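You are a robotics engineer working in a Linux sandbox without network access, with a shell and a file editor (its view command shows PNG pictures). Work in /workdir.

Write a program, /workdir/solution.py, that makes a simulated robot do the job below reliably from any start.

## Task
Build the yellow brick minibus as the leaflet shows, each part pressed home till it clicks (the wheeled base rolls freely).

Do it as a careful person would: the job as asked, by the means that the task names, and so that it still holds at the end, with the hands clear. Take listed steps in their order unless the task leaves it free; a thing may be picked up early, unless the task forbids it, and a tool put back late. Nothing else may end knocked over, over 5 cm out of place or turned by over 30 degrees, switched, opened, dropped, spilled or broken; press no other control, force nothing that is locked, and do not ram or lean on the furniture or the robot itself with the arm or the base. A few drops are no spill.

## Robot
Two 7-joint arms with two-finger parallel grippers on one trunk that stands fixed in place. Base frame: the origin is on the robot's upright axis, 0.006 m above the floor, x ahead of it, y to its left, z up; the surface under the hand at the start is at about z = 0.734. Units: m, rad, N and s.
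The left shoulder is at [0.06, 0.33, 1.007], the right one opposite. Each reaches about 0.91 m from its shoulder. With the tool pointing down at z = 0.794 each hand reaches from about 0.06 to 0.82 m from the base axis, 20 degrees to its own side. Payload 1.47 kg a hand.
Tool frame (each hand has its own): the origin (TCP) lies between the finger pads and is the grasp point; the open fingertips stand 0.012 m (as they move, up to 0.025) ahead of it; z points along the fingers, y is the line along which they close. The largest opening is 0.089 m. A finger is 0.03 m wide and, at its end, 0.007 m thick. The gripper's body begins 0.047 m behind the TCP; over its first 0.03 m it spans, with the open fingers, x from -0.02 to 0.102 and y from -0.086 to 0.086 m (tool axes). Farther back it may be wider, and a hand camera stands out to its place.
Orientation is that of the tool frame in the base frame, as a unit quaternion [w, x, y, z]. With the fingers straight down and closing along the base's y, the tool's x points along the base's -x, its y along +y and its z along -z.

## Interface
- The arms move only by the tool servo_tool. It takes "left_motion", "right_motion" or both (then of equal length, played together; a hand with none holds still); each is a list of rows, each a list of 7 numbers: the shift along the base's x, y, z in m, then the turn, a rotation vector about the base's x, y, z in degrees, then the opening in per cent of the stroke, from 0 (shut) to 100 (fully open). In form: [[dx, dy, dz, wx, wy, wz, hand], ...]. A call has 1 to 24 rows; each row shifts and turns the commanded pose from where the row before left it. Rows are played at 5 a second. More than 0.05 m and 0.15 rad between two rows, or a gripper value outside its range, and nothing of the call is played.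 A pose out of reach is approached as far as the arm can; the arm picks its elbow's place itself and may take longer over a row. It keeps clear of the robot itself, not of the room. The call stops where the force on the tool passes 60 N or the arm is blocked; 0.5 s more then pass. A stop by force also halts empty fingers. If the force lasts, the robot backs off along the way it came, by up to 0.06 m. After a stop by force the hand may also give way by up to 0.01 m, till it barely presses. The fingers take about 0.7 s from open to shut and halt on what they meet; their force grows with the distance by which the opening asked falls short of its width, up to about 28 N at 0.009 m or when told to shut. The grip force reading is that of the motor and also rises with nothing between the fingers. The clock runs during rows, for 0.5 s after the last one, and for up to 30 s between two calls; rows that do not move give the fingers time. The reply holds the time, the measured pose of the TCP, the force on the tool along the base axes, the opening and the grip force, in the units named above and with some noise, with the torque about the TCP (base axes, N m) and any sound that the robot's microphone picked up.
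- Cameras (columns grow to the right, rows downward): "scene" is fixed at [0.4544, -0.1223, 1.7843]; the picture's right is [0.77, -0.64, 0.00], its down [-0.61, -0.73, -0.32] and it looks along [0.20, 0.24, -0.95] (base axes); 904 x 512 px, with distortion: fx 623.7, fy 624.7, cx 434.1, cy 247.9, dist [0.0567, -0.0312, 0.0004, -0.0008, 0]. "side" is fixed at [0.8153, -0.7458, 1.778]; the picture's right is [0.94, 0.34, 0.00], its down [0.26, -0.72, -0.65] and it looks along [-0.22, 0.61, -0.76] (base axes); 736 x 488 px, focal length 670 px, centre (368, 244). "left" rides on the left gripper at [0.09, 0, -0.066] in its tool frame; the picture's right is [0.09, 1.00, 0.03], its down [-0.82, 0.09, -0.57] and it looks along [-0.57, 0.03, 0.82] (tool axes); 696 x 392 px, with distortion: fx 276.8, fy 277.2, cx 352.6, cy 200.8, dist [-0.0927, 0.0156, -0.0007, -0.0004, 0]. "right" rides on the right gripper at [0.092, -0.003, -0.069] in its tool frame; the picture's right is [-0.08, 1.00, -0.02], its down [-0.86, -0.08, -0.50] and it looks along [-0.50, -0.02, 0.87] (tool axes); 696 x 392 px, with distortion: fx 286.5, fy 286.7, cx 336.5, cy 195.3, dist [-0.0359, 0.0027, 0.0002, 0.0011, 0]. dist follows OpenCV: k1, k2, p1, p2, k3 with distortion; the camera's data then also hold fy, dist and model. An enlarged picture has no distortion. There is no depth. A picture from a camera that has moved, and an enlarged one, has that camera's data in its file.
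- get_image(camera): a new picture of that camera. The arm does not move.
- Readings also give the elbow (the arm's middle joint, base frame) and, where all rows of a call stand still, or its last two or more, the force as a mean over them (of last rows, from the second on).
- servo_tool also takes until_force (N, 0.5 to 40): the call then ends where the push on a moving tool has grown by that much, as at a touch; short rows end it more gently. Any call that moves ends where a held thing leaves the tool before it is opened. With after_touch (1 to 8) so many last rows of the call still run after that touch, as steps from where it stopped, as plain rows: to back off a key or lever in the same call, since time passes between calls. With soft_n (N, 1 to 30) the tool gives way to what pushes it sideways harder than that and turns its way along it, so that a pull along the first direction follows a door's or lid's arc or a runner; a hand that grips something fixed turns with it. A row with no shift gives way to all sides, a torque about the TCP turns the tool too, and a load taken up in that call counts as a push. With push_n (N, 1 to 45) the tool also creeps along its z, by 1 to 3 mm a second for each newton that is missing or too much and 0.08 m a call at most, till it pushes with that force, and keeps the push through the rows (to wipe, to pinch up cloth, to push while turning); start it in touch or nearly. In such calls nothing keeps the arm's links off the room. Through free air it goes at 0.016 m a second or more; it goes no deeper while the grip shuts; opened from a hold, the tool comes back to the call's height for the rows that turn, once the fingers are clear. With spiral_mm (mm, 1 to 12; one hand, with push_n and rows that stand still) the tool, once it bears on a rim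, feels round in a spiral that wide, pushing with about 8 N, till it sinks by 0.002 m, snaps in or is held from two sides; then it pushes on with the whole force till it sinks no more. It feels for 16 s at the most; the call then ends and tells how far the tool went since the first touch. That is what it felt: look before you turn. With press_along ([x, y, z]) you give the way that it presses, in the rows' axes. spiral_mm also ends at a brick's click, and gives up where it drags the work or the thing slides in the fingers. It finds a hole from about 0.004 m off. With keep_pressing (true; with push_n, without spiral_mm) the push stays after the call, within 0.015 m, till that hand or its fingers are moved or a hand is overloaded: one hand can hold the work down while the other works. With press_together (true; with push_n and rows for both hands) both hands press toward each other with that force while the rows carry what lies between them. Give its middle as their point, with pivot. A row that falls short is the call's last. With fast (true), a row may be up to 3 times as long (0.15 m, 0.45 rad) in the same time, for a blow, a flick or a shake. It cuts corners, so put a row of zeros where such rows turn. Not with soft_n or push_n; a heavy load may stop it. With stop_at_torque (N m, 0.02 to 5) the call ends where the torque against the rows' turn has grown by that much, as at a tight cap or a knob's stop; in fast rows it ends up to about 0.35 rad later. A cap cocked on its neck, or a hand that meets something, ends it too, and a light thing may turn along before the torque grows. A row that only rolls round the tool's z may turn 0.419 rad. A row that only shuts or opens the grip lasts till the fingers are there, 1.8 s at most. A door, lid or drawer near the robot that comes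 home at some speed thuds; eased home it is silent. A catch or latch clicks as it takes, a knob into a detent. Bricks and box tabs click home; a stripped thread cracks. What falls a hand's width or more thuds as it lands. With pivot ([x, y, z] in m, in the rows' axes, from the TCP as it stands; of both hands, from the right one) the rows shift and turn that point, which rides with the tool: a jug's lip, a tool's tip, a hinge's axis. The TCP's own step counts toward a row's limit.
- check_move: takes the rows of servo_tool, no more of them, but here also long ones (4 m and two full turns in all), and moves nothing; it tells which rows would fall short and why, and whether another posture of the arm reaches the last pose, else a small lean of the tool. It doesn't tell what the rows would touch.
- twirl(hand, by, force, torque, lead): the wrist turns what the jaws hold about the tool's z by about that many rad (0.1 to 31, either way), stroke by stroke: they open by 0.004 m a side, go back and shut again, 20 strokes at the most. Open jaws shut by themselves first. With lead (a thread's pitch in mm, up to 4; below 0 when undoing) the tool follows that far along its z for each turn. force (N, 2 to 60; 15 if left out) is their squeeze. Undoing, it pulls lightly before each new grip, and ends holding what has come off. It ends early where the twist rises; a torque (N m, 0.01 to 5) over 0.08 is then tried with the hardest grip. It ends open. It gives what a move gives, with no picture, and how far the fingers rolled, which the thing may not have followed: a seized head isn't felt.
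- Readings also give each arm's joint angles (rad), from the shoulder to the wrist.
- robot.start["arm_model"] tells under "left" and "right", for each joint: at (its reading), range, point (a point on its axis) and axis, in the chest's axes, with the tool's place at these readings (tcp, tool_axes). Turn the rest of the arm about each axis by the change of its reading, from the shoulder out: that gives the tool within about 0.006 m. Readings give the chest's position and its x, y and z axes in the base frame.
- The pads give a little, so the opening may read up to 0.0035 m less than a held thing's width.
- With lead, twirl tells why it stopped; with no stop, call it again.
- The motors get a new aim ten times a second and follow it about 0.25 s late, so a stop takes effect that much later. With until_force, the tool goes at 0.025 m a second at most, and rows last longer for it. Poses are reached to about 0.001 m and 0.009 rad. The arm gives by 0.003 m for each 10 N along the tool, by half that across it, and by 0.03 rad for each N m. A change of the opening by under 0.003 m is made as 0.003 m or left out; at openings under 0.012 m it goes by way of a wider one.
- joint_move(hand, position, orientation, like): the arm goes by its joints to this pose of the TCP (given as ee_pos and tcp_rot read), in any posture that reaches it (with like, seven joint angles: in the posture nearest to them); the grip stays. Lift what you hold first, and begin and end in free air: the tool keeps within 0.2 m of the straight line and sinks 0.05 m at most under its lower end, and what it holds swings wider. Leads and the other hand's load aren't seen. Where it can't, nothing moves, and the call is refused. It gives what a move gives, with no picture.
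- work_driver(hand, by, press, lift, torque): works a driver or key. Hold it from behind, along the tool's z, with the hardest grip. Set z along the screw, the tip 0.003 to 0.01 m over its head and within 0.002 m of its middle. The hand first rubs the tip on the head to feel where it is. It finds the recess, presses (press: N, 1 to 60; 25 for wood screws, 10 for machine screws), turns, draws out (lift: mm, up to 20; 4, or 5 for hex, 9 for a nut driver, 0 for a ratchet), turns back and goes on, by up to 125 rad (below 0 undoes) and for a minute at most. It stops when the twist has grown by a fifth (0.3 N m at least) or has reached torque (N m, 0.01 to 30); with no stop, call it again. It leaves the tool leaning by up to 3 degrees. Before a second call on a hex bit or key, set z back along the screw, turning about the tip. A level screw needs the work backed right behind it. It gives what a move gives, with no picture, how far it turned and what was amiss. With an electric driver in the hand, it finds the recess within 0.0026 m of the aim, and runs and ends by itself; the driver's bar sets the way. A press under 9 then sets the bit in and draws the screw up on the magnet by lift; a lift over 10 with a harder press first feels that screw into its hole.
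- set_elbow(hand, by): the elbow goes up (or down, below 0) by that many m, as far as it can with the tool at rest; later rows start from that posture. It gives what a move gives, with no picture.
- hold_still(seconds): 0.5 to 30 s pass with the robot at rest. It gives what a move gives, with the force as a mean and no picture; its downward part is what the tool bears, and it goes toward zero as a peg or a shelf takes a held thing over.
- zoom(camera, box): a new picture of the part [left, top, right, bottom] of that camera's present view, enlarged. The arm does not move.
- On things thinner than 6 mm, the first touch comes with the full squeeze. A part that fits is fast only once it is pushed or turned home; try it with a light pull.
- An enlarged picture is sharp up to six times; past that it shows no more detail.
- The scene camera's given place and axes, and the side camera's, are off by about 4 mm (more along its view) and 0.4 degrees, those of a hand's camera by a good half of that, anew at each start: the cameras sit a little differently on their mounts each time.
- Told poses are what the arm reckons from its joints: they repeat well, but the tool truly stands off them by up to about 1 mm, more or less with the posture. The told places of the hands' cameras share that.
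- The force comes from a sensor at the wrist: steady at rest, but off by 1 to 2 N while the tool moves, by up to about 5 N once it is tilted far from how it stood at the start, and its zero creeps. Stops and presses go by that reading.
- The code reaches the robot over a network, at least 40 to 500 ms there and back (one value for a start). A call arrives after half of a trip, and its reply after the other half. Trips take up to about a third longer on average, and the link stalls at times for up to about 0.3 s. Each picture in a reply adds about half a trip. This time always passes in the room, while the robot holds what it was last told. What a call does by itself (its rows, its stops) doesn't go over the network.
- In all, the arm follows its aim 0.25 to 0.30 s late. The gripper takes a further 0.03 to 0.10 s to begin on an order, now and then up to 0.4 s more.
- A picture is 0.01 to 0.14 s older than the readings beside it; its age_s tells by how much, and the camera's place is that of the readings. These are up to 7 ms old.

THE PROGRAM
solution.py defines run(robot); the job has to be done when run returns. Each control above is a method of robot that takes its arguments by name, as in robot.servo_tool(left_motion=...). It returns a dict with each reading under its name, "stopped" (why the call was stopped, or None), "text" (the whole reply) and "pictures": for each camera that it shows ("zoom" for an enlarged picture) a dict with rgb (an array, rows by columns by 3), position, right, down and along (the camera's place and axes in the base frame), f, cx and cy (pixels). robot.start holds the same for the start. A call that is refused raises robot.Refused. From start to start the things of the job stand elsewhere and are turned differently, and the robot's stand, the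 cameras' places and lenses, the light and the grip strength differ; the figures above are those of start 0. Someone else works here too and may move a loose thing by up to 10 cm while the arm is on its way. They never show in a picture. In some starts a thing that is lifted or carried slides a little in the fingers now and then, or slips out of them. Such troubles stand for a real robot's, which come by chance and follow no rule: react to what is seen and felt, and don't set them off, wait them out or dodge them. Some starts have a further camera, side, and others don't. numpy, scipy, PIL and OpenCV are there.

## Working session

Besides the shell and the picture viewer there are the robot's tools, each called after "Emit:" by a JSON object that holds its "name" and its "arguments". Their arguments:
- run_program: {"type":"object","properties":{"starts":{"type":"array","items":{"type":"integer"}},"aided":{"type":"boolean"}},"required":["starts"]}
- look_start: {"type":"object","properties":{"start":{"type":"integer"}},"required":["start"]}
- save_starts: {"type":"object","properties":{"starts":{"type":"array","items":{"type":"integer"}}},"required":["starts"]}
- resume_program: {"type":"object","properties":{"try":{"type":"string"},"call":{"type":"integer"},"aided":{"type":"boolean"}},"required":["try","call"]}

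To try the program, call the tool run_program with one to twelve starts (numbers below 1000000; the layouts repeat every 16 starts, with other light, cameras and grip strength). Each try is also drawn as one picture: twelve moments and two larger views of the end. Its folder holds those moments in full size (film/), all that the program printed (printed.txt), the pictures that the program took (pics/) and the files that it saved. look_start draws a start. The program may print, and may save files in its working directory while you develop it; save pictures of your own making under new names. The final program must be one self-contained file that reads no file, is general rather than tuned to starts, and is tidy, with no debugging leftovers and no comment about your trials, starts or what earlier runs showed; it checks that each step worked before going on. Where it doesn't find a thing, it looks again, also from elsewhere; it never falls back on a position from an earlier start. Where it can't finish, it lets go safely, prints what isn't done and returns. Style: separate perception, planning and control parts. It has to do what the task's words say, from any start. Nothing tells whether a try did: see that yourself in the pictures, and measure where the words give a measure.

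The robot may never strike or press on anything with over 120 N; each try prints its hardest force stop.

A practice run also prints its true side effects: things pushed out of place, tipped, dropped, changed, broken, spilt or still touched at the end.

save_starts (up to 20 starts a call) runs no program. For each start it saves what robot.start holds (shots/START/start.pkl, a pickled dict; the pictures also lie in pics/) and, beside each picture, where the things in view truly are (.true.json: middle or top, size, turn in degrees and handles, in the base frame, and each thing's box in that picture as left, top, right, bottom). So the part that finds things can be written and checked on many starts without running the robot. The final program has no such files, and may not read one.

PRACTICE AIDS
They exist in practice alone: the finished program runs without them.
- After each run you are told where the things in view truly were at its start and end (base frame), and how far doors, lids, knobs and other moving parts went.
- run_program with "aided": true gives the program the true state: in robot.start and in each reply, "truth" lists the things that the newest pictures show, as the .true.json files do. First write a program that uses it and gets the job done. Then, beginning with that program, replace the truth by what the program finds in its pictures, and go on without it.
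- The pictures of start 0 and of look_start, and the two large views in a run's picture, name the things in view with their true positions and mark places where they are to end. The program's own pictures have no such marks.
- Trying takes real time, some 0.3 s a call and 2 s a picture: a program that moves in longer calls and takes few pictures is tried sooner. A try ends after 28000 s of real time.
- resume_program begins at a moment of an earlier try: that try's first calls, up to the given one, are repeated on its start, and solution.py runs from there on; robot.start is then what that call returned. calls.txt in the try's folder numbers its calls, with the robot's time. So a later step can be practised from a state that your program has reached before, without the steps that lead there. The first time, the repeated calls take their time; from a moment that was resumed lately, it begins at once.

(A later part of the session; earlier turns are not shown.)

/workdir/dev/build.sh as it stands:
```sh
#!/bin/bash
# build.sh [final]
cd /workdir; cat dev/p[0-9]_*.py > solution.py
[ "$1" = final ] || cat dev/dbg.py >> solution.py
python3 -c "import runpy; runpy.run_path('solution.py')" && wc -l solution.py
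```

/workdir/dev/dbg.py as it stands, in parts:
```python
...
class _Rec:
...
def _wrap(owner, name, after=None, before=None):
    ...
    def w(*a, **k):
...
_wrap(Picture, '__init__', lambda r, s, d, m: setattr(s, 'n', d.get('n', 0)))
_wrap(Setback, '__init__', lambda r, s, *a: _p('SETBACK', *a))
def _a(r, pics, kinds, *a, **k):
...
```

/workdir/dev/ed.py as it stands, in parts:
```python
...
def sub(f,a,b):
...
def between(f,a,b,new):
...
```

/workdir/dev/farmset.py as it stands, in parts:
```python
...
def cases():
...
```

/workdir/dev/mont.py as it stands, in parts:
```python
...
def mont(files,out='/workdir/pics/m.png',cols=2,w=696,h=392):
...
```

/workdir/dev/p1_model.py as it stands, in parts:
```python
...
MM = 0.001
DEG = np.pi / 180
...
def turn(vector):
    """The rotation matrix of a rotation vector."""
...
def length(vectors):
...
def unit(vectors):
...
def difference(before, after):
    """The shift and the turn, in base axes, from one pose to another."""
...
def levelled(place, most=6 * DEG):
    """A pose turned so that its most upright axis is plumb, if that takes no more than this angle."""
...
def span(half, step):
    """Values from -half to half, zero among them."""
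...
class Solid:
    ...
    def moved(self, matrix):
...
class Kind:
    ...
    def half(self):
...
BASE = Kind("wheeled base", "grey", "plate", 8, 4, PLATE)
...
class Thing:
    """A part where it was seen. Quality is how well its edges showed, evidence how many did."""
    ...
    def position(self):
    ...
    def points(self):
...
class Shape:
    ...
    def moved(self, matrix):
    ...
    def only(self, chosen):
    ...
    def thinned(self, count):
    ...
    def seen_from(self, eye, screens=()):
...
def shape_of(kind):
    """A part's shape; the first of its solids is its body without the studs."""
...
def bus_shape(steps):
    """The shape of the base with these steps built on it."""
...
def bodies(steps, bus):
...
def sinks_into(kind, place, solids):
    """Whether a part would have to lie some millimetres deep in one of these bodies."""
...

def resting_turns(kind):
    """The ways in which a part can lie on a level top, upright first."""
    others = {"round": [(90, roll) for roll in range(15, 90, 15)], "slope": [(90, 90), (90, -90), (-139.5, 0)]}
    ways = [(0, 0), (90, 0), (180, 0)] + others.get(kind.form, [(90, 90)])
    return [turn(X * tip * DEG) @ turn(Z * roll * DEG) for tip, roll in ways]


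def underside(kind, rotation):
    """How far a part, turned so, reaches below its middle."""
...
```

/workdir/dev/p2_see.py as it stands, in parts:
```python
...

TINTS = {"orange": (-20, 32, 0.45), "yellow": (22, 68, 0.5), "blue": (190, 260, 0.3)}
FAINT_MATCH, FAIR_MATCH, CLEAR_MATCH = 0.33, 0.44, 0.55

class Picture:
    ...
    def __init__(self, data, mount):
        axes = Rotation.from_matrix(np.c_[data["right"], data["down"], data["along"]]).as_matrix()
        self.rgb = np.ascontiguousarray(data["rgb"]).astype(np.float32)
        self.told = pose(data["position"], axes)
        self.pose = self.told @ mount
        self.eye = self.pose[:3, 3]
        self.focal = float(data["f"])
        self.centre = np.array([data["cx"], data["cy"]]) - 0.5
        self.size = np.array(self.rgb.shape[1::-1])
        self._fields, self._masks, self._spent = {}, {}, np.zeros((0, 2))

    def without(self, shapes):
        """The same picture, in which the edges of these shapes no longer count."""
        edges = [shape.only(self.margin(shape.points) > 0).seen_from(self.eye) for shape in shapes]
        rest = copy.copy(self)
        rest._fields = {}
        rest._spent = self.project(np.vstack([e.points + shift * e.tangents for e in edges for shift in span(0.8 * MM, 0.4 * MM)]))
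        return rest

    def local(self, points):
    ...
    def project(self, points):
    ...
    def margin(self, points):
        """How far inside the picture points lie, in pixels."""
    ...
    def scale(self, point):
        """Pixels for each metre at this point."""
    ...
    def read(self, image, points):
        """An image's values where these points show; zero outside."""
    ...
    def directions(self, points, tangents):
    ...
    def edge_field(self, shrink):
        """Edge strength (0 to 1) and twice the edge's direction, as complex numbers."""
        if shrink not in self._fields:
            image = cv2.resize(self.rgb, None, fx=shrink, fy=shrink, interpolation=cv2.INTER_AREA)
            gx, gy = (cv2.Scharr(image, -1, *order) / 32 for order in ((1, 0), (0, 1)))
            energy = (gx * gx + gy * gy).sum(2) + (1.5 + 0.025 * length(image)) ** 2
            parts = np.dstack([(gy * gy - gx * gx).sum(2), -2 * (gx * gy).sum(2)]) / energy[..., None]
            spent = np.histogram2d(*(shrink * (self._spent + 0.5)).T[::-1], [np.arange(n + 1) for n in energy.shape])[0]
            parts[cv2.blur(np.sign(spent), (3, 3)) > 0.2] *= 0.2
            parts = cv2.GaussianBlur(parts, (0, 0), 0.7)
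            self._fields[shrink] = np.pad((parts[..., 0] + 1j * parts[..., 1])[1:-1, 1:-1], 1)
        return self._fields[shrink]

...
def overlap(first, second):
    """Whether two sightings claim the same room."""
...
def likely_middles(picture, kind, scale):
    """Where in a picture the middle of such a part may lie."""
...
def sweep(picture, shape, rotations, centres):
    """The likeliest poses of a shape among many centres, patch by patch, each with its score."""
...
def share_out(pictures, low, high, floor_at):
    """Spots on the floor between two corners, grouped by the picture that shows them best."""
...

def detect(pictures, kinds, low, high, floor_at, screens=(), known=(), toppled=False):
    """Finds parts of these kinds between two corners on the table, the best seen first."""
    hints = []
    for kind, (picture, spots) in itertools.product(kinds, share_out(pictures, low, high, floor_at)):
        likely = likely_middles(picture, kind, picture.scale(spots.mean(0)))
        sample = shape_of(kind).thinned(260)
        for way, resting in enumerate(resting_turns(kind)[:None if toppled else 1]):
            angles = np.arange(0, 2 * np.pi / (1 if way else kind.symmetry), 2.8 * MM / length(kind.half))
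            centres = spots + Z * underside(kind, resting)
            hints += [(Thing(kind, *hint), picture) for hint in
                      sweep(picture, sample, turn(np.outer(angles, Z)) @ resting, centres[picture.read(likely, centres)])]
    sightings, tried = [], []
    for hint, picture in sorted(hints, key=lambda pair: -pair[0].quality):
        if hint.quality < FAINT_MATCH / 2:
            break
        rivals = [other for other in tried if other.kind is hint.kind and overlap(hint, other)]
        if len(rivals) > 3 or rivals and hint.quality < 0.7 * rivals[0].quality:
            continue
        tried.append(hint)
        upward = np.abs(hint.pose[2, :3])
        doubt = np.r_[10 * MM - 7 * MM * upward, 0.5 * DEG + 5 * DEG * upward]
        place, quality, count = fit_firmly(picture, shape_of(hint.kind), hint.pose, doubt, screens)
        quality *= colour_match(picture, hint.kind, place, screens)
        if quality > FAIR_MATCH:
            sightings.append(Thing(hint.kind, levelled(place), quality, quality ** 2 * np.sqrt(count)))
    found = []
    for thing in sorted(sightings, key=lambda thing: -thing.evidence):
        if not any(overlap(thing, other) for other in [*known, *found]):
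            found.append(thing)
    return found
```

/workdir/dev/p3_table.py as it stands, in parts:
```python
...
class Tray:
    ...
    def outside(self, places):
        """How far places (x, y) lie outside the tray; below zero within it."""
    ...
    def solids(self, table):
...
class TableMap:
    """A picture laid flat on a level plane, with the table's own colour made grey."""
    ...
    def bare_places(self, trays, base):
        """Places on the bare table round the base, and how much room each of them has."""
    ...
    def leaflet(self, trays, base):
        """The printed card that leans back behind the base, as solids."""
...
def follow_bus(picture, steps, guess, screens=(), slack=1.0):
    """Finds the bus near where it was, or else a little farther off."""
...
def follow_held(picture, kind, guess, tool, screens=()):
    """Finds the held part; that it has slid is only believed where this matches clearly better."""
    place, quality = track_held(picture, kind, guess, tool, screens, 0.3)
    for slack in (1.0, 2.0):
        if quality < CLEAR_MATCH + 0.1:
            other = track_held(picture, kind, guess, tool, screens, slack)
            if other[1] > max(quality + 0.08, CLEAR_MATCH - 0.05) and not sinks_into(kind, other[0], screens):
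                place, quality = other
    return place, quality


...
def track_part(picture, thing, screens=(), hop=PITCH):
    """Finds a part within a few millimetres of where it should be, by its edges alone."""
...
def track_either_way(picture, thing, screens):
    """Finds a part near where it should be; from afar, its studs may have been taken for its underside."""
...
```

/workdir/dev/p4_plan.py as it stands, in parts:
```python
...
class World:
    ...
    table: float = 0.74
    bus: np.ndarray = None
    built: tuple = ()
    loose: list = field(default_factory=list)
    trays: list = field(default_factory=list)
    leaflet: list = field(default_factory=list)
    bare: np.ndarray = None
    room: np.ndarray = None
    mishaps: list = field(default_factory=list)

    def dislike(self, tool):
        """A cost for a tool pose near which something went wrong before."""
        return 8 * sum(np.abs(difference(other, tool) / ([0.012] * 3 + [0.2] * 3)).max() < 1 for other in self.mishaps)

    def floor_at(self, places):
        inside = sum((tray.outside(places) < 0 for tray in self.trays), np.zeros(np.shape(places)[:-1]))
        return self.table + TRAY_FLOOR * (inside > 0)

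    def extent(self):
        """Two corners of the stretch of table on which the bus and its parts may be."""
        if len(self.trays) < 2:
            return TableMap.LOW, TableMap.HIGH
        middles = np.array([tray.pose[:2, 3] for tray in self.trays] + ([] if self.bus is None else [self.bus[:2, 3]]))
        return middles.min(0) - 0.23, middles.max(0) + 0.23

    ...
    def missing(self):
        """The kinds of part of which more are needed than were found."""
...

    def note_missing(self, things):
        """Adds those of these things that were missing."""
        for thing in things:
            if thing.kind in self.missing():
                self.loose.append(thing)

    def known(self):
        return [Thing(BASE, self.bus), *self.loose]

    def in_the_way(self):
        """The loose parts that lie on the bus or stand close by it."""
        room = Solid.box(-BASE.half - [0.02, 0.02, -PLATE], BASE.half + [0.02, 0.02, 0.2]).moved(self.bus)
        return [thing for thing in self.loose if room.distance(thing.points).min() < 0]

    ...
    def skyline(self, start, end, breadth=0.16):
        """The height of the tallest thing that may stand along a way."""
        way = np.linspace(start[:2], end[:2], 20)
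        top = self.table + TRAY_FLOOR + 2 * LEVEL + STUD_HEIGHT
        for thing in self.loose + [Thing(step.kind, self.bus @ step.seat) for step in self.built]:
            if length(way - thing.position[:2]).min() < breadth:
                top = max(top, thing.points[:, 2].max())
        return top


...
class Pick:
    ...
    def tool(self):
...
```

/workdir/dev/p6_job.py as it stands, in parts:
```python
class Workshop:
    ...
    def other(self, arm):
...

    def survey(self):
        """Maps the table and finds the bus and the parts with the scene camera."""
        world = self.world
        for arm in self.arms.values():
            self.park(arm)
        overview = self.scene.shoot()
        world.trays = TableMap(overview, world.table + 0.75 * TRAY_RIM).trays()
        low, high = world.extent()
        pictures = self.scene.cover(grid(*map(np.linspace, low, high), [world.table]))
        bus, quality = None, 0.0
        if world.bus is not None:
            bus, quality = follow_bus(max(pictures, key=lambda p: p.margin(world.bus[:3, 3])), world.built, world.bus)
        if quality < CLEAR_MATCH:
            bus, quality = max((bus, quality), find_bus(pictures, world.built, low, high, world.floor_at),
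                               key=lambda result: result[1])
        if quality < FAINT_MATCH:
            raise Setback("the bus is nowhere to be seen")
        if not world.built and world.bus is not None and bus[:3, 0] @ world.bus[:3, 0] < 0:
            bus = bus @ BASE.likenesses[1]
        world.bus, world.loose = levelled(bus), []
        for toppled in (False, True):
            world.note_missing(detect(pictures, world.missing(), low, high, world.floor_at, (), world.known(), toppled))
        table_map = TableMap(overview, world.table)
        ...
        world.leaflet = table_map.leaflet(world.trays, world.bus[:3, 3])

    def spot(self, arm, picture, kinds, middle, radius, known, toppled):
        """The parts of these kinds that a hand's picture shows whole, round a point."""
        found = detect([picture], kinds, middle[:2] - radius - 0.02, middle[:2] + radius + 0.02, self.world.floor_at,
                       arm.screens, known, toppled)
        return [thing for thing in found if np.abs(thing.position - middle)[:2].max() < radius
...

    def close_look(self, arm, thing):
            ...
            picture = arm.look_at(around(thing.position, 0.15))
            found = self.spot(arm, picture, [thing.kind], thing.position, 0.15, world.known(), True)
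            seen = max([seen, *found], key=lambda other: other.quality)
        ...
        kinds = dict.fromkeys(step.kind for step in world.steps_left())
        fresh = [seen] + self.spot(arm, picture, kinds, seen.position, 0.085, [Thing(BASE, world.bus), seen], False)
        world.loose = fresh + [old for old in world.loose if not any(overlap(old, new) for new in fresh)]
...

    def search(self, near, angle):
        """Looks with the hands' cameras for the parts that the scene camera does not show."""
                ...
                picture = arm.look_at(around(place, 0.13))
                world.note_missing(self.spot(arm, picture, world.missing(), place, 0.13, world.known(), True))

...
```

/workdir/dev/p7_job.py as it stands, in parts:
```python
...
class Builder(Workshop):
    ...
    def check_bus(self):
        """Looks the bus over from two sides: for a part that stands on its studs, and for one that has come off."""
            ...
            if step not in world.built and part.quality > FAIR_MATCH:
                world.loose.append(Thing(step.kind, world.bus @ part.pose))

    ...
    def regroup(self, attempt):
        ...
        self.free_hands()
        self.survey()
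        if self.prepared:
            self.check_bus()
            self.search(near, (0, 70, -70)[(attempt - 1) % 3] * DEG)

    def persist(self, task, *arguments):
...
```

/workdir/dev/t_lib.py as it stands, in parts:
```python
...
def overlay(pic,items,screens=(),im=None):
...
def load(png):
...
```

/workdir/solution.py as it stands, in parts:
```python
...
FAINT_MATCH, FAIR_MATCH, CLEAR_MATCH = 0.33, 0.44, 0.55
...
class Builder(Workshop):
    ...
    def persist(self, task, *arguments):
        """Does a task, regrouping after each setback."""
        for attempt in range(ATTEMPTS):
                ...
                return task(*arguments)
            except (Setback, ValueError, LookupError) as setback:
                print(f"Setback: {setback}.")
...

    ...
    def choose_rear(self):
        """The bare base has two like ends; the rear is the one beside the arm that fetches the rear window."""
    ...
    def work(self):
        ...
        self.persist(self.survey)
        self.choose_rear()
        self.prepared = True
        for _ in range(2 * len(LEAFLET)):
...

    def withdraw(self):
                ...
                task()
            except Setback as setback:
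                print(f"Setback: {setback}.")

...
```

View /workdir/pics/m.png

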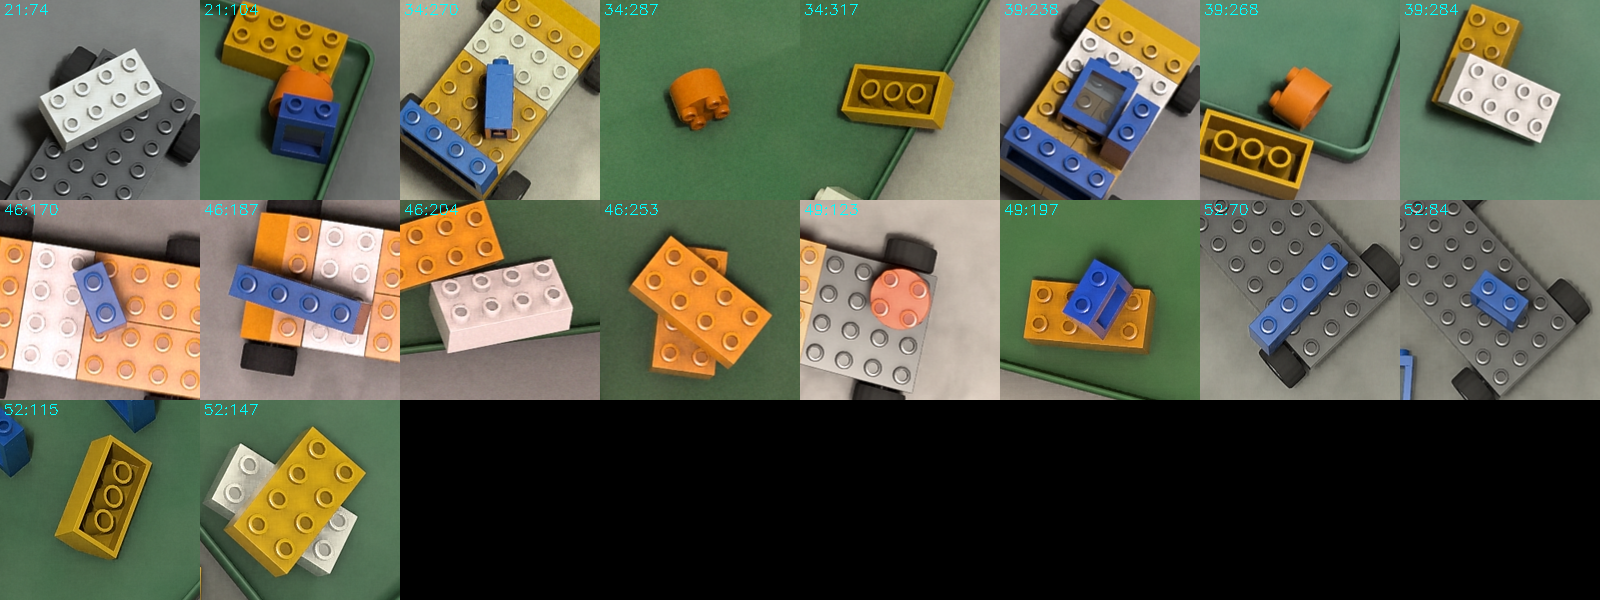

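```bash
cd /workdir/dev && python3 - <<'E'
from ed import *
sub('p1','''def resting_turns(kind):
    """The ways in which a part can lie on a level top, upright first."""
    others = {"round": [(90, roll) for roll in range(15, 90, 15)], "slope": [(90, 90), (90, -90), (-139.5, 0)]}
    ways = [(0, 0), (90, 0), (180, 0)] + others.get(kind.form, [(90, 90)])
    return [turn(X * tip * DEG) @ turn(Z * roll * DEG) for tip, roll in ways]
''','''UPRIGHT, FLAT, LEANING = range(3)


def resting_turns(kind, lie):
    """The ways in which a part can rest, apart from its turn about the vertical."""
    rolls = range(15, 90, 15) if lie == FLAT else [45]
    others = {"round": [(90, roll) for roll in rolls], "slope": [(90, 90), (90, -90), (-139.5, 0)]}
    ways = [(0, 0)] if lie == UPRIGHT else [(0, 0), (90, 0), (180, 0)] + others.get(kind.form, [(90, 90)])
    tilts = [axis * angle * DEG for axis in (X, Y) for angle in (-30, -16, 16, 30)] if lie == LEANING else [0 * X]
    turns = [turn(tilt) @ turn(X * tip * DEG) @ turn(Z * roll * DEG) for tip, roll in ways for tilt in tilts]
    return list({max(tuple(np.round(way[2] @ like[:3, :3], 3)) for like in kind.likenesses): way for way in turns}.values())
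''')
sub('p2','''        self._fields, self._masks, self._spent = {}, {}, np.zeros((0, 2))

    def without(self, shapes):
        """The same picture, in which the edges of these shapes no longer count."""
        edges = [shape.only(self.margin(shape.points) > 0).seen_from(self.eye) for shape in shapes]
        rest = copy.copy(self)
        rest._fields = {}
        rest._spent = self.project(np.vstack([e.points + shift * e.tangents for e in edges for shift in span(0.8 * MM, 0.4 * MM)]))
        return rest
''','''        self._fields, self._masks, self._explained = {}, {}, []

    def without(self, shapes):
        """The same picture, in which the edges of these shapes no longer count."""
        rest = copy.copy(self)
        rest._fields = {}
        rest._explained = [shape.only(self.margin(shape.points) > 5).seen_from(self.eye) for shape in shapes]
        return rest
''')
sub('p2','''            spent = np.histogram2d(*(shrink * (self._spent + 0.5)).T[::-1], [np.arange(n + 1) for n in energy.shape])[0]
            parts[cv2.blur(np.sign(spent), (3, 3)) > 0.2] *= 0.2
''','''            drawn = np.zeros_like(parts)
            for edges in self._explained:
                columns, rows = (shrink * (self.project(edges.points) + 0.5)).astype(int).T
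                dx, dy = self.directions(edges.points, edges.tangents).T
                drawn[rows, columns] = np.c_[dx * dx - dy * dy, 2 * dx * dy]
            parts[(unit(parts) * unit(cv2.blur(drawn, (3, 3)))).sum(2) > 0.7] = 0
''')
between('p2','def detect(','    sightings, tried','''def detect(pictures, kinds, low, high, floor_at, screens=(), known=(), lie=UPRIGHT):
    """Finds parts of these kinds between two corners on the table, the best seen first."""
    hints = []
    for kind, (picture, spots) in itertools.product(kinds, share_out(pictures, low, high, floor_at)):
        likely = likely_middles(picture, kind, picture.scale(spots.mean(0)))
        sample = shape_of(kind).thinned(260)
        for resting in resting_turns(kind, lie):
            likenesses = kind.symmetry if abs(resting[2, 2]) > 0.999 else 1
            angles = np.arange(0, 2 * np.pi / likenesses, 2.8 * MM / length(kind.half))
            centres = spots + Z * underside(kind, resting)
            hints += [(Thing(kind, *hint), picture) for hint in
                      sweep(picture, sample, turn(np.outer(angles, Z)) @ resting, centres[picture.read(likely, centres)])]
''')
sub('p2','''        doubt = np.r_[10 * MM - 7 * MM * upward, 0.5 * DEG + 5 * DEG * upward]
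''','''        doubt = np.r_[10 * MM - 7 * MM * upward, (8 if lie == LEANING else 0.5) * DEG + 5 * DEG * upward]
''')
sub('p4','''    def extent(self):''','''    def top_at(self, places):
        """The height of the highest known thing at or close beside places."""
        return np.max([self.floor_at(places)] + [
            thing.points[:, 2].max() * (Tray(thing.pose, thing.kind.half[:2]).outside(places) < 5 * MM)
            for thing in self.known() + self.built_parts() if thing.upright], 0)

    def extent(self):''')
sub('p4','''    def in_the_way(self):''','''    def built_parts(self):
        return [Thing(step.kind, self.bus @ step.seat) for step in self.built]

    def shapes(self):
        return [bus_shape(self.built).moved(self.bus)] + [shape_of(thing.kind).moved(thing.pose) for thing in self.loose]

    def in_the_way(self):''')
sub('p4','''self.loose + [Thing(step.kind, self.bus @ step.seat) for step in self.built]:''','''self.loose + self.built_parts():''')
E
cat ed.py; sed -n '/^def detect/,$p' p2_see.py
cat > ask2.py <<'E'
from farmset import *
from multiprocessing import Pool
NF='21:74 21:104 34:270 34:317 39:238 39:284 46:170 46:187 46:204 46:253 49:123 49:197 52:70 52:84 52:147'.split()
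ids=NF if sys.argv[1:]==['nf'] else sys.argv[1:]
C=[c for c in cases() if c['truth'] and (not ids or c['id'] in ids)]
def one(i):
    c=C[i]; w=c['world']; pic=c['scene']; lo,hi=c['p'][:2]-.15,c['p'][:2]+.15; s=f"{c['id']} {c['kind'].name[:8]}"; best=None
    if pic.margin(w.bus[:3,3])>0: w.bus=follow_bus(pic,w.built,w.bus)[0]
    for t in w.loose:
        if pic.margin(t.position)>0: t.pose=track_part(pic,t).pose
    for lie,top in ((FLAT,0),(FLAT,1),(LEANING,1)):
        t=time.time(); f=detect([pic.without(w.shapes()) if top else pic],[c['kind']],lo,hi,w.top_at if top else w.floor_at,(),[] if top else w.known(),lie)
        s+=f' | {time.time()-t:.0f}s'
        for x in f[:2]:
            e=min([(x.position-t['centre'])*1000 for t in c['truth']],key=length); ray=unit(x.position-pic.eye)
            s+=f" q{x.quality:.2f}{'U' if x.upright else 'L'} {length(np.cross(e,ray)):.0f}/{e@ray:.0f}"
        if f and (best is None or f[0].quality>best.quality): best=f[0]
    u=pic.project(np.array(c['truth'][0]['centre'])); im=cv2.getRectSubPix(overlay(pic,[(shape_of(c['kind']),best.pose,'')] if best else []),(260,260),tuple(map(float,u))); cv2.putText(im,c['id'],(3,14),0,.5,(0,255,255),1)
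    return s,im
with Pool(2) as p: R=p.map(one,range(len(C)),1)
print('\n'.join(r[0] for r in R)); mont([r[1] for r in R][:18],cols=6,w=260,h=260)
E
time python3 ask2.py nf
```

```text
def _f(f): return f if '/' in f else __import__('glob').glob(f'/workdir/dev/{f}*.py')[0]
def sub(f,a,b):
    f=_f(f); s=open(f).read(); assert s.count(a)==1,(f,a,s.count(a)); open(f,'w').write(s.replace(a,b))
def between(f,a,b,new):
    f=_f(f); s=open(f).read(); assert s.count(a)==1,(f,a,s.count(a)); i=s.index(a); j=s.index(b,i+1) if b else len(s); open(f,'w').write(s[:i]+new+s[j:])
def detect(pictures, kinds, low, high, floor_at, screens=(), known=(), lie=UPRIGHT):
    """Finds parts of these kinds between two corners on the table, the best seen first."""
    hints = []
    for kind, (picture, spots) in itertools.product(kinds, share_out(pictures, low, high, floor_at)):
        likely = likely_middles(picture, kind, picture.scale(spots.mean(0)))
        sample = shape_of(kind).thinned(260)
        for resting in resting_turns(kind, lie):
            likenesses = kind.symmetry if abs(resting[2, 2]) > 0.999 else 1
            angles = np.arange(0, 2 * np.pi / likenesses, 2.8 * MM / length(kind.half))
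            centres = spots + Z * underside(kind, resting)
            hints += [(Thing(kind, *hint), picture) for hint in
                      sweep(picture, sample, turn(np.outer(angles, Z)) @ resting, centres[picture.read(likely, centres)])]
    sightings, tried = [], []
    for hint, picture in sorted(hints, key=lambda pair: -pair[0].quality):
        if hint.quality < FAINT_MATCH / 2:
            break
        rivals = [other for other in tried if other.kind is hint.kind and overlap(hint, other)]
        if len(rivals) > 3 or rivals and hint.quality < 0.7 * rivals[0].quality:
            continue
        tried.append(hint)
        upward = np.abs(hint.pose[2, :3])
        doubt = np.r_[10 * MM - 7 * MM * upward, (8 if lie == LEANING else 0.5) * DEG + 5 * DEG * upward]
        place, quality, count = fit_firmly(picture, shape_of(hint.kind), hint.pose, doubt, screens)
        quality *= colour_match(picture, hint.kind, place, screens)
        if quality > FAIR_MATCH:
            sightings.append(Thing(hint.kind, levelled(place), quality, quality ** 2 * np.sqrt(count)))
    found = []
    for thing in sorted(sightings, key=lambda thing: -thing.evidence):
        if not any(overlap(thing, other) for other in [*known, *found]):
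            found.append(thing)
    return found


21:74 white br | 3s | 4s q0.64U 0/2 | 29s q0.57U 2/3 q0.51L 155/65
21:104 orange r | 1s | 2s | 5s
34:270 small wi | 3s | 2s q0.67L 1/1 | 14s q0.72L 5/-3
34:317 yellow b | 2s q0.53L 14/8 | 2s q0.53L 14/8 | 12s q0.57L 9/2
39:238 small wi | 3s | 2s q0.53L 2/3 | 14s q0.60L 2/5
39:284 white br | 4s | 6s q0.53L 12/-10 | 21s q0.73L 1/4 q0.47L 152/46
46:170 small wi | 0s | 1s q0.77U 0/1 | 5s q0.50L 5/-3
46:187 wide win | 1s | 1s q0.73U 2/2 | 5s q0.66L 4/-2
46:204 white br | 4s | 4s | 41s q0.63L 3/3 q0.51L 159/79
46:253 yellow b | 2s | 3s q0.70U 1/1 | 29s q0.54L 21/-25 q0.51L 17/10
49:123 orange r | 5s | 4s | 26s
49:197 small wi | 4s q0.59L 125/39 q0.51L 119/62 | 4s q0.73U 1/-2 q0.59L 125/39 | 37s q0.71L 6/-1 q0.57L 119/42
52:70 wide win | 2s | 1s q0.68U 1/7 | 14s q0.67U 1/2
52:84 small wi | 1s q0.49L 84/48 q0.44L 109/53 | 1s q0.61U 1/4 q0.49L 84/48 | 13s q0.54L 83/59 q0.54L 110/49
52:147 yellow b | 4s q0.79U 2/6 | 4s q0.79U 2/6 q0.74U 3/7 | 11s q0.79U 2/6 q0.46L 39/-22
real	3m6.824s
user	6m7.450s
sys	0m0.627s
```

View /workdir/pics/m.png

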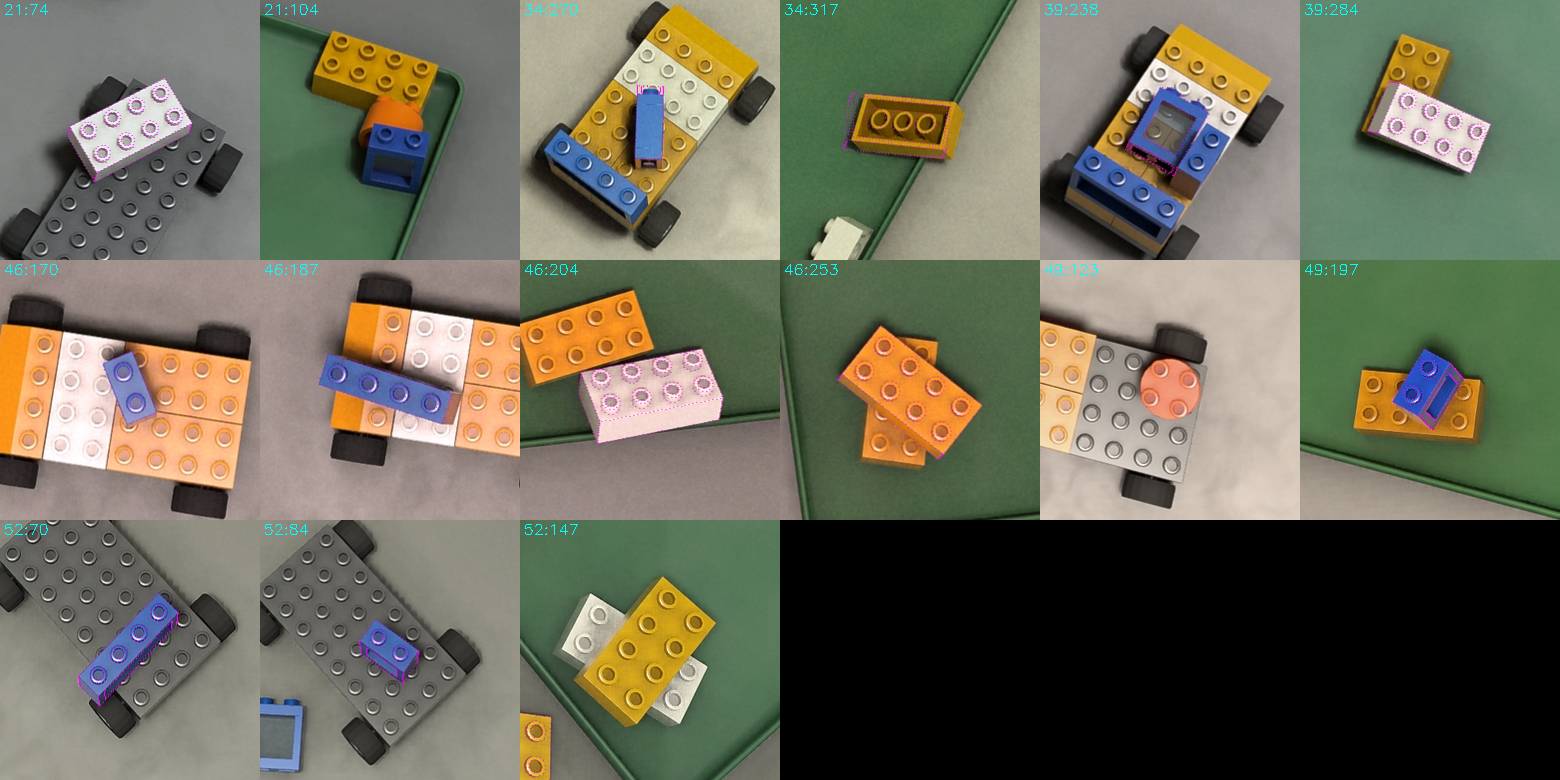

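```bash
cd /workdir/dev && python3 - <<'E'
from ed import *
sub('p2','"orange": (-20, 32, 0.45)','"orange": (-20, 32, 0.36)')
sub('p2','FAINT_MATCH, FAIR_MATCH, CLEAR_MATCH = 0.33, 0.44, 0.55','FAINT_MATCH, FAIR_MATCH, CLEAR_MATCH, SURE_MATCH = 0.33, 0.44, 0.55, 0.65')
sub('p3','if quality < CLEAR_MATCH + 0.1:','if quality < SURE_MATCH:')
sub('p4','''    mishaps: list = field(default_factory=list)
''','''    glimpses: list = field(default_factory=list)
    mishaps: list = field(default_factory=list)
''')
between('p4','    def note_missing','    def known(self)','''    def note_missing(self, things, sure=SURE_MATCH):
        """Adds those of these things that were missing; a less sure sighting is only kept as a glimpse."""
        for thing in things:
            others = [shape_of(other.kind).solids[0].moved(other.pose) for other in self.known() + self.built_parts()]
            if thing.kind in self.missing() and not sinks_into(thing.kind, thing.pose, others):
                (self.loose if thing.quality > sure else self.glimpses).append(thing)

    def trust_glimpses(self):
        """Takes the likeliest glimpses for the parts that are still missing."""
        def credit(thing):
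            letdowns = sum(length(tool[:2, 3] - thing.position[:2]) < 0.04 for tool in self.mishaps)
            return thing.quality - 0.05 * letdowns - 0.2 * sinks_into(thing.kind, thing.pose, self.leaflet)

        self.note_missing(sorted(self.glimpses, key=credit, reverse=True), FAIR_MATCH)

''')
between('p6','''        world.bus, world.loose = levelled(bus), []''','''    def spot(''','''        world.bus, world.loose, world.glimpses = levelled(bus), [], []
        table_map = TableMap(overview, world.table)
        world.bare, world.room = table_map.bare_places(world.trays, world.bus[:3, 3])
        world.leaflet = table_map.leaflet(world.trays, world.bus[:3, 3])
        world.note_missing(detect(pictures, world.missing(), low, high, world.floor_at, known=world.known()), FAIR_MATCH)
        for lie in (FLAT, LEANING) if thoroughly else (FLAT,):
            rest = [picture.without(world.shapes()) for picture in pictures if world.missing()]
            world.note_missing(detect(rest, world.missing(), low, high, world.top_at, lie=lie) if rest else [])

''')
sub('p6','def survey(self):','def survey(self, thoroughly=False):')
sub('p6','radius, known, toppled):','radius, known, lie):')
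sub('p6','arm.screens, known, toppled)','arm.screens, known, lie)')
sub('p6','0.15, world.known(), True)','0.15, world.known(), FLAT)')
sub('p6','seen], False)','seen], UPRIGHT)')
sub('p6','0.13, world.known(), True))','0.13, world.known(), FLAT))')
sub('p7','''        self.survey()
        if self.prepared:
            self.check_bus()
            self.search(near, (0, 70, -70)[(attempt - 1) % 3] * DEG)
''','''        self.survey(thoroughly=self.prepared)
        if self.prepared:
            self.check_bus()
            self.search(near, (0, 70, -70)[(attempt - 1) % 3] * DEG)
''')
sub('p6','''place, 0.13, world.known(), FLAT))
''','''place, 0.13, world.known(), FLAT))
        world.trust_glimpses()
''')
E
grep -n "resting_turns\|toppled" p*.py
```

```text
p1_model.py:369:def resting_turns(kind, lie):
p2_see.py:252:        for resting in resting_turns(kind, lie):
p4_plan.py:228:def toppled_grasps(thing):
p4_plan.py:367:        for grasp in upright_grasps(thing.kind) if thing.upright else toppled_grasps(thing):
p4_plan.py:413:    It is put down flat; a toppled part that was taken leaning back is turned up by a quarter.
```

```bash
cd /workdir/dev && python3 - <<'E'
from ed import *
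sub('p4','''    def note_missing(self''','''    def note(self, things):
        """Adds these things in place of the older sightings that they overlap."""
        self.loose = [old for old in self.loose if not any(overlap(old, new) for new in things)] + things

    def note_missing(self''')
sub('p6','''        fresh = [seen] + self.spot(arm, picture, kinds, seen.position, 0.085, [Thing(BASE, world.bus), seen], UPRIGHT)
        world.loose = fresh + [old for old in world.loose if not any(overlap(old, new) for new in fresh)]
''','''        world.note([seen] + self.spot(arm, picture, kinds, seen.position, 0.085, [Thing(BASE, world.bus), seen], UPRIGHT))
''')
sub('p7','world.loose.append(Thing(step.kind, world.bus @ part.pose))','world.note([Thing(step.kind, world.bus @ part.pose)])')
E
cat > ask3.py <<'E'
from farmset import *
from multiprocessing import Pool
import os
NF='21:74 21:104 34:270 34:317 39:238 39:284 46:170 46:187 46:204 46:253 49:123 49:197 52:70 52:84 52:147'.split()
ids=NF if sys.argv[1:]==['nf'] else sys.argv[1:]
C=[c for c in cases() if c['truth'] and (not ids or c['id'] in ids)]
def one(i):
    c=C[i]; w=c['world']; pic=c['scene']; lo,hi=c['p'][:2]-.15,c['p'][:2]+.15; s=f"{c['id']} {c['kind'].name[:8]}"; fn=f"/tmp/ask3_{c['id']}.pkl"
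    err=lambda x: min([(x.position-t['centre'])*1000 for t in c['truth'][:2]],key=length)
    if os.path.exists(fn) and not os.environ.get('F'): r=pickle.load(open(fn,'rb'))
    else:
        if pic.margin(w.bus[:3,3])>0: w.bus=follow_bus(pic,w.built,w.bus)[0]
        for t in w.loose:
            if pic.margin(t.position)>0: t.pose=track_part(pic,t).pose
        f=[]
        for lie in (FLAT,LEANING):
            if not any(x.quality>SURE_MATCH for x in f): f+=[x for x in detect([pic.without(w.shapes())],[c['kind']],lo,hi,w.top_at,lie=lie) if length(err(x))<60]
        f.sort(key=lambda x:-x.quality); r=f and (f[0].pose,f[0].quality); pickle.dump(r,open(fn,'wb'))
    if not r: return s+' none',None
    x=Thing(c['kind'],*r); s+=f' q{x.quality:.2f} {err(x).round()}'; h=c['hand']
    if h is None or h.margin(x.position)<0: return s,None
    y=track_either_way(h,x,c['screens']+bodies(w.built,w.bus)); s+=f' hand q{y.quality:.2f} {(difference(x.pose,y.pose)/U).round()}'
    u=h.project(x.position); im=cv2.getRectSubPix(overlay(h,[(shape_of(c['kind']),y.pose,'')]),(200,200),tuple(map(float,u))); cv2.putText(im,c['id'],(3,14),0,.5,(0,255,255),1)
    return s,im if y.quality<.58 else None
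with Pool(2) as p: R=p.map(one,range(len(C)),1)
print('\n'.join(r[0] for r in R)); mont([r[1] for r in R if r[1] is not None][:18],cols=6,w=260,h=260)
E
time python3 ask3.py
```

```text
21:74 white br q0.64 [ 0. -0. -2.] hand q0.69 [ 0. -0.  1.  0. -0. -0.]
21:88 small wi q0.69 [ 1. -2. -2.] hand q0.76 [ 0.  0.  2.  0. -0. -0.]
21:104 orange r none
21:118 yellow b q0.79 [-2. -1. -0.] hand q0.62 [ 1.  1.  1. -0. -1. -0.]
21:134 yellow b q0.82 [ 1. -1. -2.] hand q0.69 [-0.  1.  2. -1. -1.  0.]
21:148 yellow s q0.74 [ 1. -3. -0.] hand q0.74 [ 1.  1.  1. -1. -1. -0.]
34:255 small wi q0.76 [ 1. -3. -0.] hand q0.80 [ 0.  1.  1. -0. -0.  0.]
34:270 small wi q0.67 [-0.  1. -1.] hand q0.71 [ -1.   1.  -0.  -1.   0. 180.]
34:287 orange r q0.58 [ 2. -2. -0.] hand q0.55 [ 1.  0.  0. -0. -0.  0.]
34:303 white br q0.69 [-1. -1. -1.] hand q0.63 [-2.  1.  1.  0.  0. -0.]
34:317 yellow b q0.57 [8. 3. 0.] hand q0.51 [-5. -1.  2.  0. -0.  0.]
34:331 yellow b q0.69 [ 0. -1.  0.] hand q0.63 [-2.  1. -0.  0.  0. -0.]
34:345 wide win q0.77 [ 3. -2. -0.] hand q0.83 [-2.  1. -1. -0. -0. -0.]
39:238 small wi q0.60 [ 1. -0. -5.] hand q0.72 [-1.  2.  4.  0. -0.  1.]
39:253 yellow b q0.87 [ 1. -3. -3.] hand q0.77 [-1.  1.  3.  0.  0. -0.]
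39:268 orange r q0.64 [-1. -1.  0.] hand q0.60 [-0.  1.  0. -0.  0. -1.]
39:284 white br q0.73 [ 2. -1. -3.] hand q0.68 [-1.  1.  0.  0.  0.  0.]
39:298 wide win q0.76 [ 0.  1. -1.] hand q0.78 [0. 1. 1. 0. 1. 0.]
39:312 yellow b q0.62 [ 3. -0.  0.] hand q0.74 [ 0.  1.  0.  0. -0. -0.]
46:170 small wi q0.77 [-0.  0. -1.] hand q0.71 [ 0. -0. -1. -0. -0.  0.]
46:187 wide win q0.73 [-1.  2. -2.] hand q0.72 [ 1. -2.  0. -7. -3.  0.]
46:204 white br q0.63 [-3. -1. -3.] hand q0.64 [ 2.  1.  3. -0. -0.  0.]
46:221 orange r q0.68 [ 2. -1.  1.] hand q0.68 [-2.  2. -1.  0. -1. -6.]
46:253 yellow b q0.70 [-1.  0. -1.] hand q0.66 [ 2.  0. -1. -0. -0.  0.]
46:267 wide win q0.64 [ 1. -1. -2.] hand q0.50 [ 2.  0. -1. -1. -0.  1.]
49:123 orange r none
49:137 small wi q0.74 [-0.  1.  6.] hand q0.55 [ 1. -2. -3.  1.  0.  0.]
49:154 wide win q0.77 [-1.  3.  3.] hand q0.79 [ 1. -1. -2.  0. -0. -0.]
49:169 white br q0.71 [-3.  2.  2.] hand q0.46 [ 1. -1.  0.  0.  1. -0.]
49:183 wide win q0.83 [ 2. -0.  2.] hand q0.84 [  1.  -1.  -2.  67. 167.  -0.]
49:197 small wi q0.73 [-1.  0.  2.] hand q0.70 [ 1. -1. -2.  0. -0.  0.]
49:211 yellow b q0.66 [-2.  2.  2.] hand q0.54 [   2.   -1.    1.  -79. -161.   -1.]
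52:70 wide win q0.68 [ 0.  1. -7.] hand q0.66 [-0. -1.  5.  0. -0.  1.]
52:84 small wi q0.61 [-1.  0. -4.] hand q0.62 [-0. -0.  2.  0. -0.  1.]
52:99 yellow b q0.80 [-1.  0. -6.] hand q0.68 [ 1. -1.  4.  0.  0.  0.]
52:115 yellow s q0.85 [ 3.  1. -4.] hand q0.80 [-4. -2.  2. -1.  0. -0.]
52:132 white br q0.73 [-1.  0. -6.] hand q0.66 [ 1. -0.  5. -0. -0.  1.]
52:147 yellow b q0.74 [-0.  1. -7.] hand q0.67 [1. 0. 6. 0. 0. 1.]
52:163 wide win q0.78 [ 3. -1. -1.] hand q0.75 [-3. -1.  1.  0. -0. -1.]
real	4m9.014s
user	8m11.438s
sys	0m0.863s
```

View /workdir/pics/m.png

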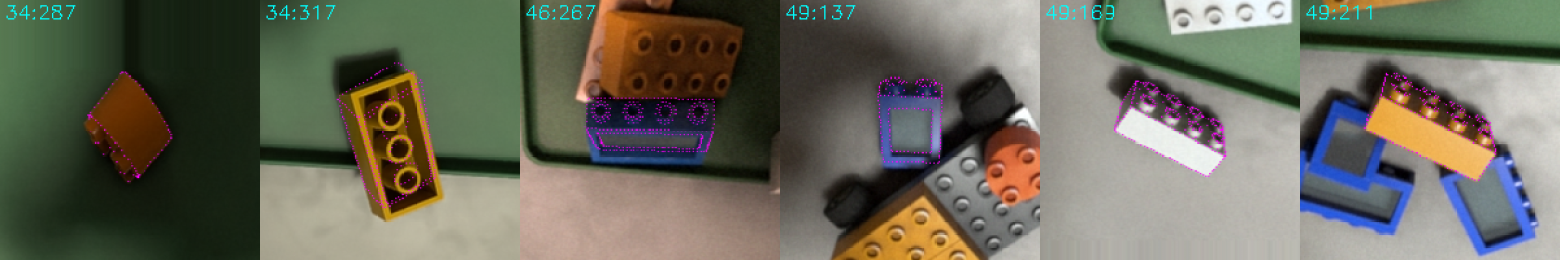

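```bash
cd /workdir/dev && python3 - <<'E'
from ed import *
sub('p2','if len(rivals) > 3 or rivals','if len(rivals) > (12 if lie == LEANING else 3) or rivals')
sub('p7','''        """Does a task, regrouping after each setback."""''','''        """Does a task, regrouping after each setback, be it in the room or in making sense of a picture."""''')
sub('p7','except (Setback, ValueError, LookupError) as setback:','except Exception as setback:')
sub('p7','''                task()
            except Setback as setback:''','''                task()
            except Exception as setback:''')
sub('p7','        self.choose_rear()\n','        self.persist(self.choose_rear)\n')
sub('/workdir/dev/dbg.py','''_wrap(Setback, '__init__',''','''def _g(f):
    def w(*a, **k):
        try: return f(*a, **k)
        except Setback: raise
        except Exception: print('Traceback', traceback.format_exc()[-700:]); raise
    return w
for _n in ('regroup', 'advance', 'survey', 'place_base', 'calibrate', 'align_scene', 'choose_rear', 'free_hands'): setattr(Builder, _n, _g(getattr(Builder, _n)))
_wrap(Setback, '__init__',''')
E
F=1 python3 ask3.py 34:317 21:104; cd ..; bash dev/build.sh; cat dev/slip.py >> solution.py
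```

```text
21:104 orange r none
34:317 yellow b q0.57 [8. 3. 0.] hand q0.51 [-5. -1.  2.  0. -0.  0.]
2170 solution.py
```

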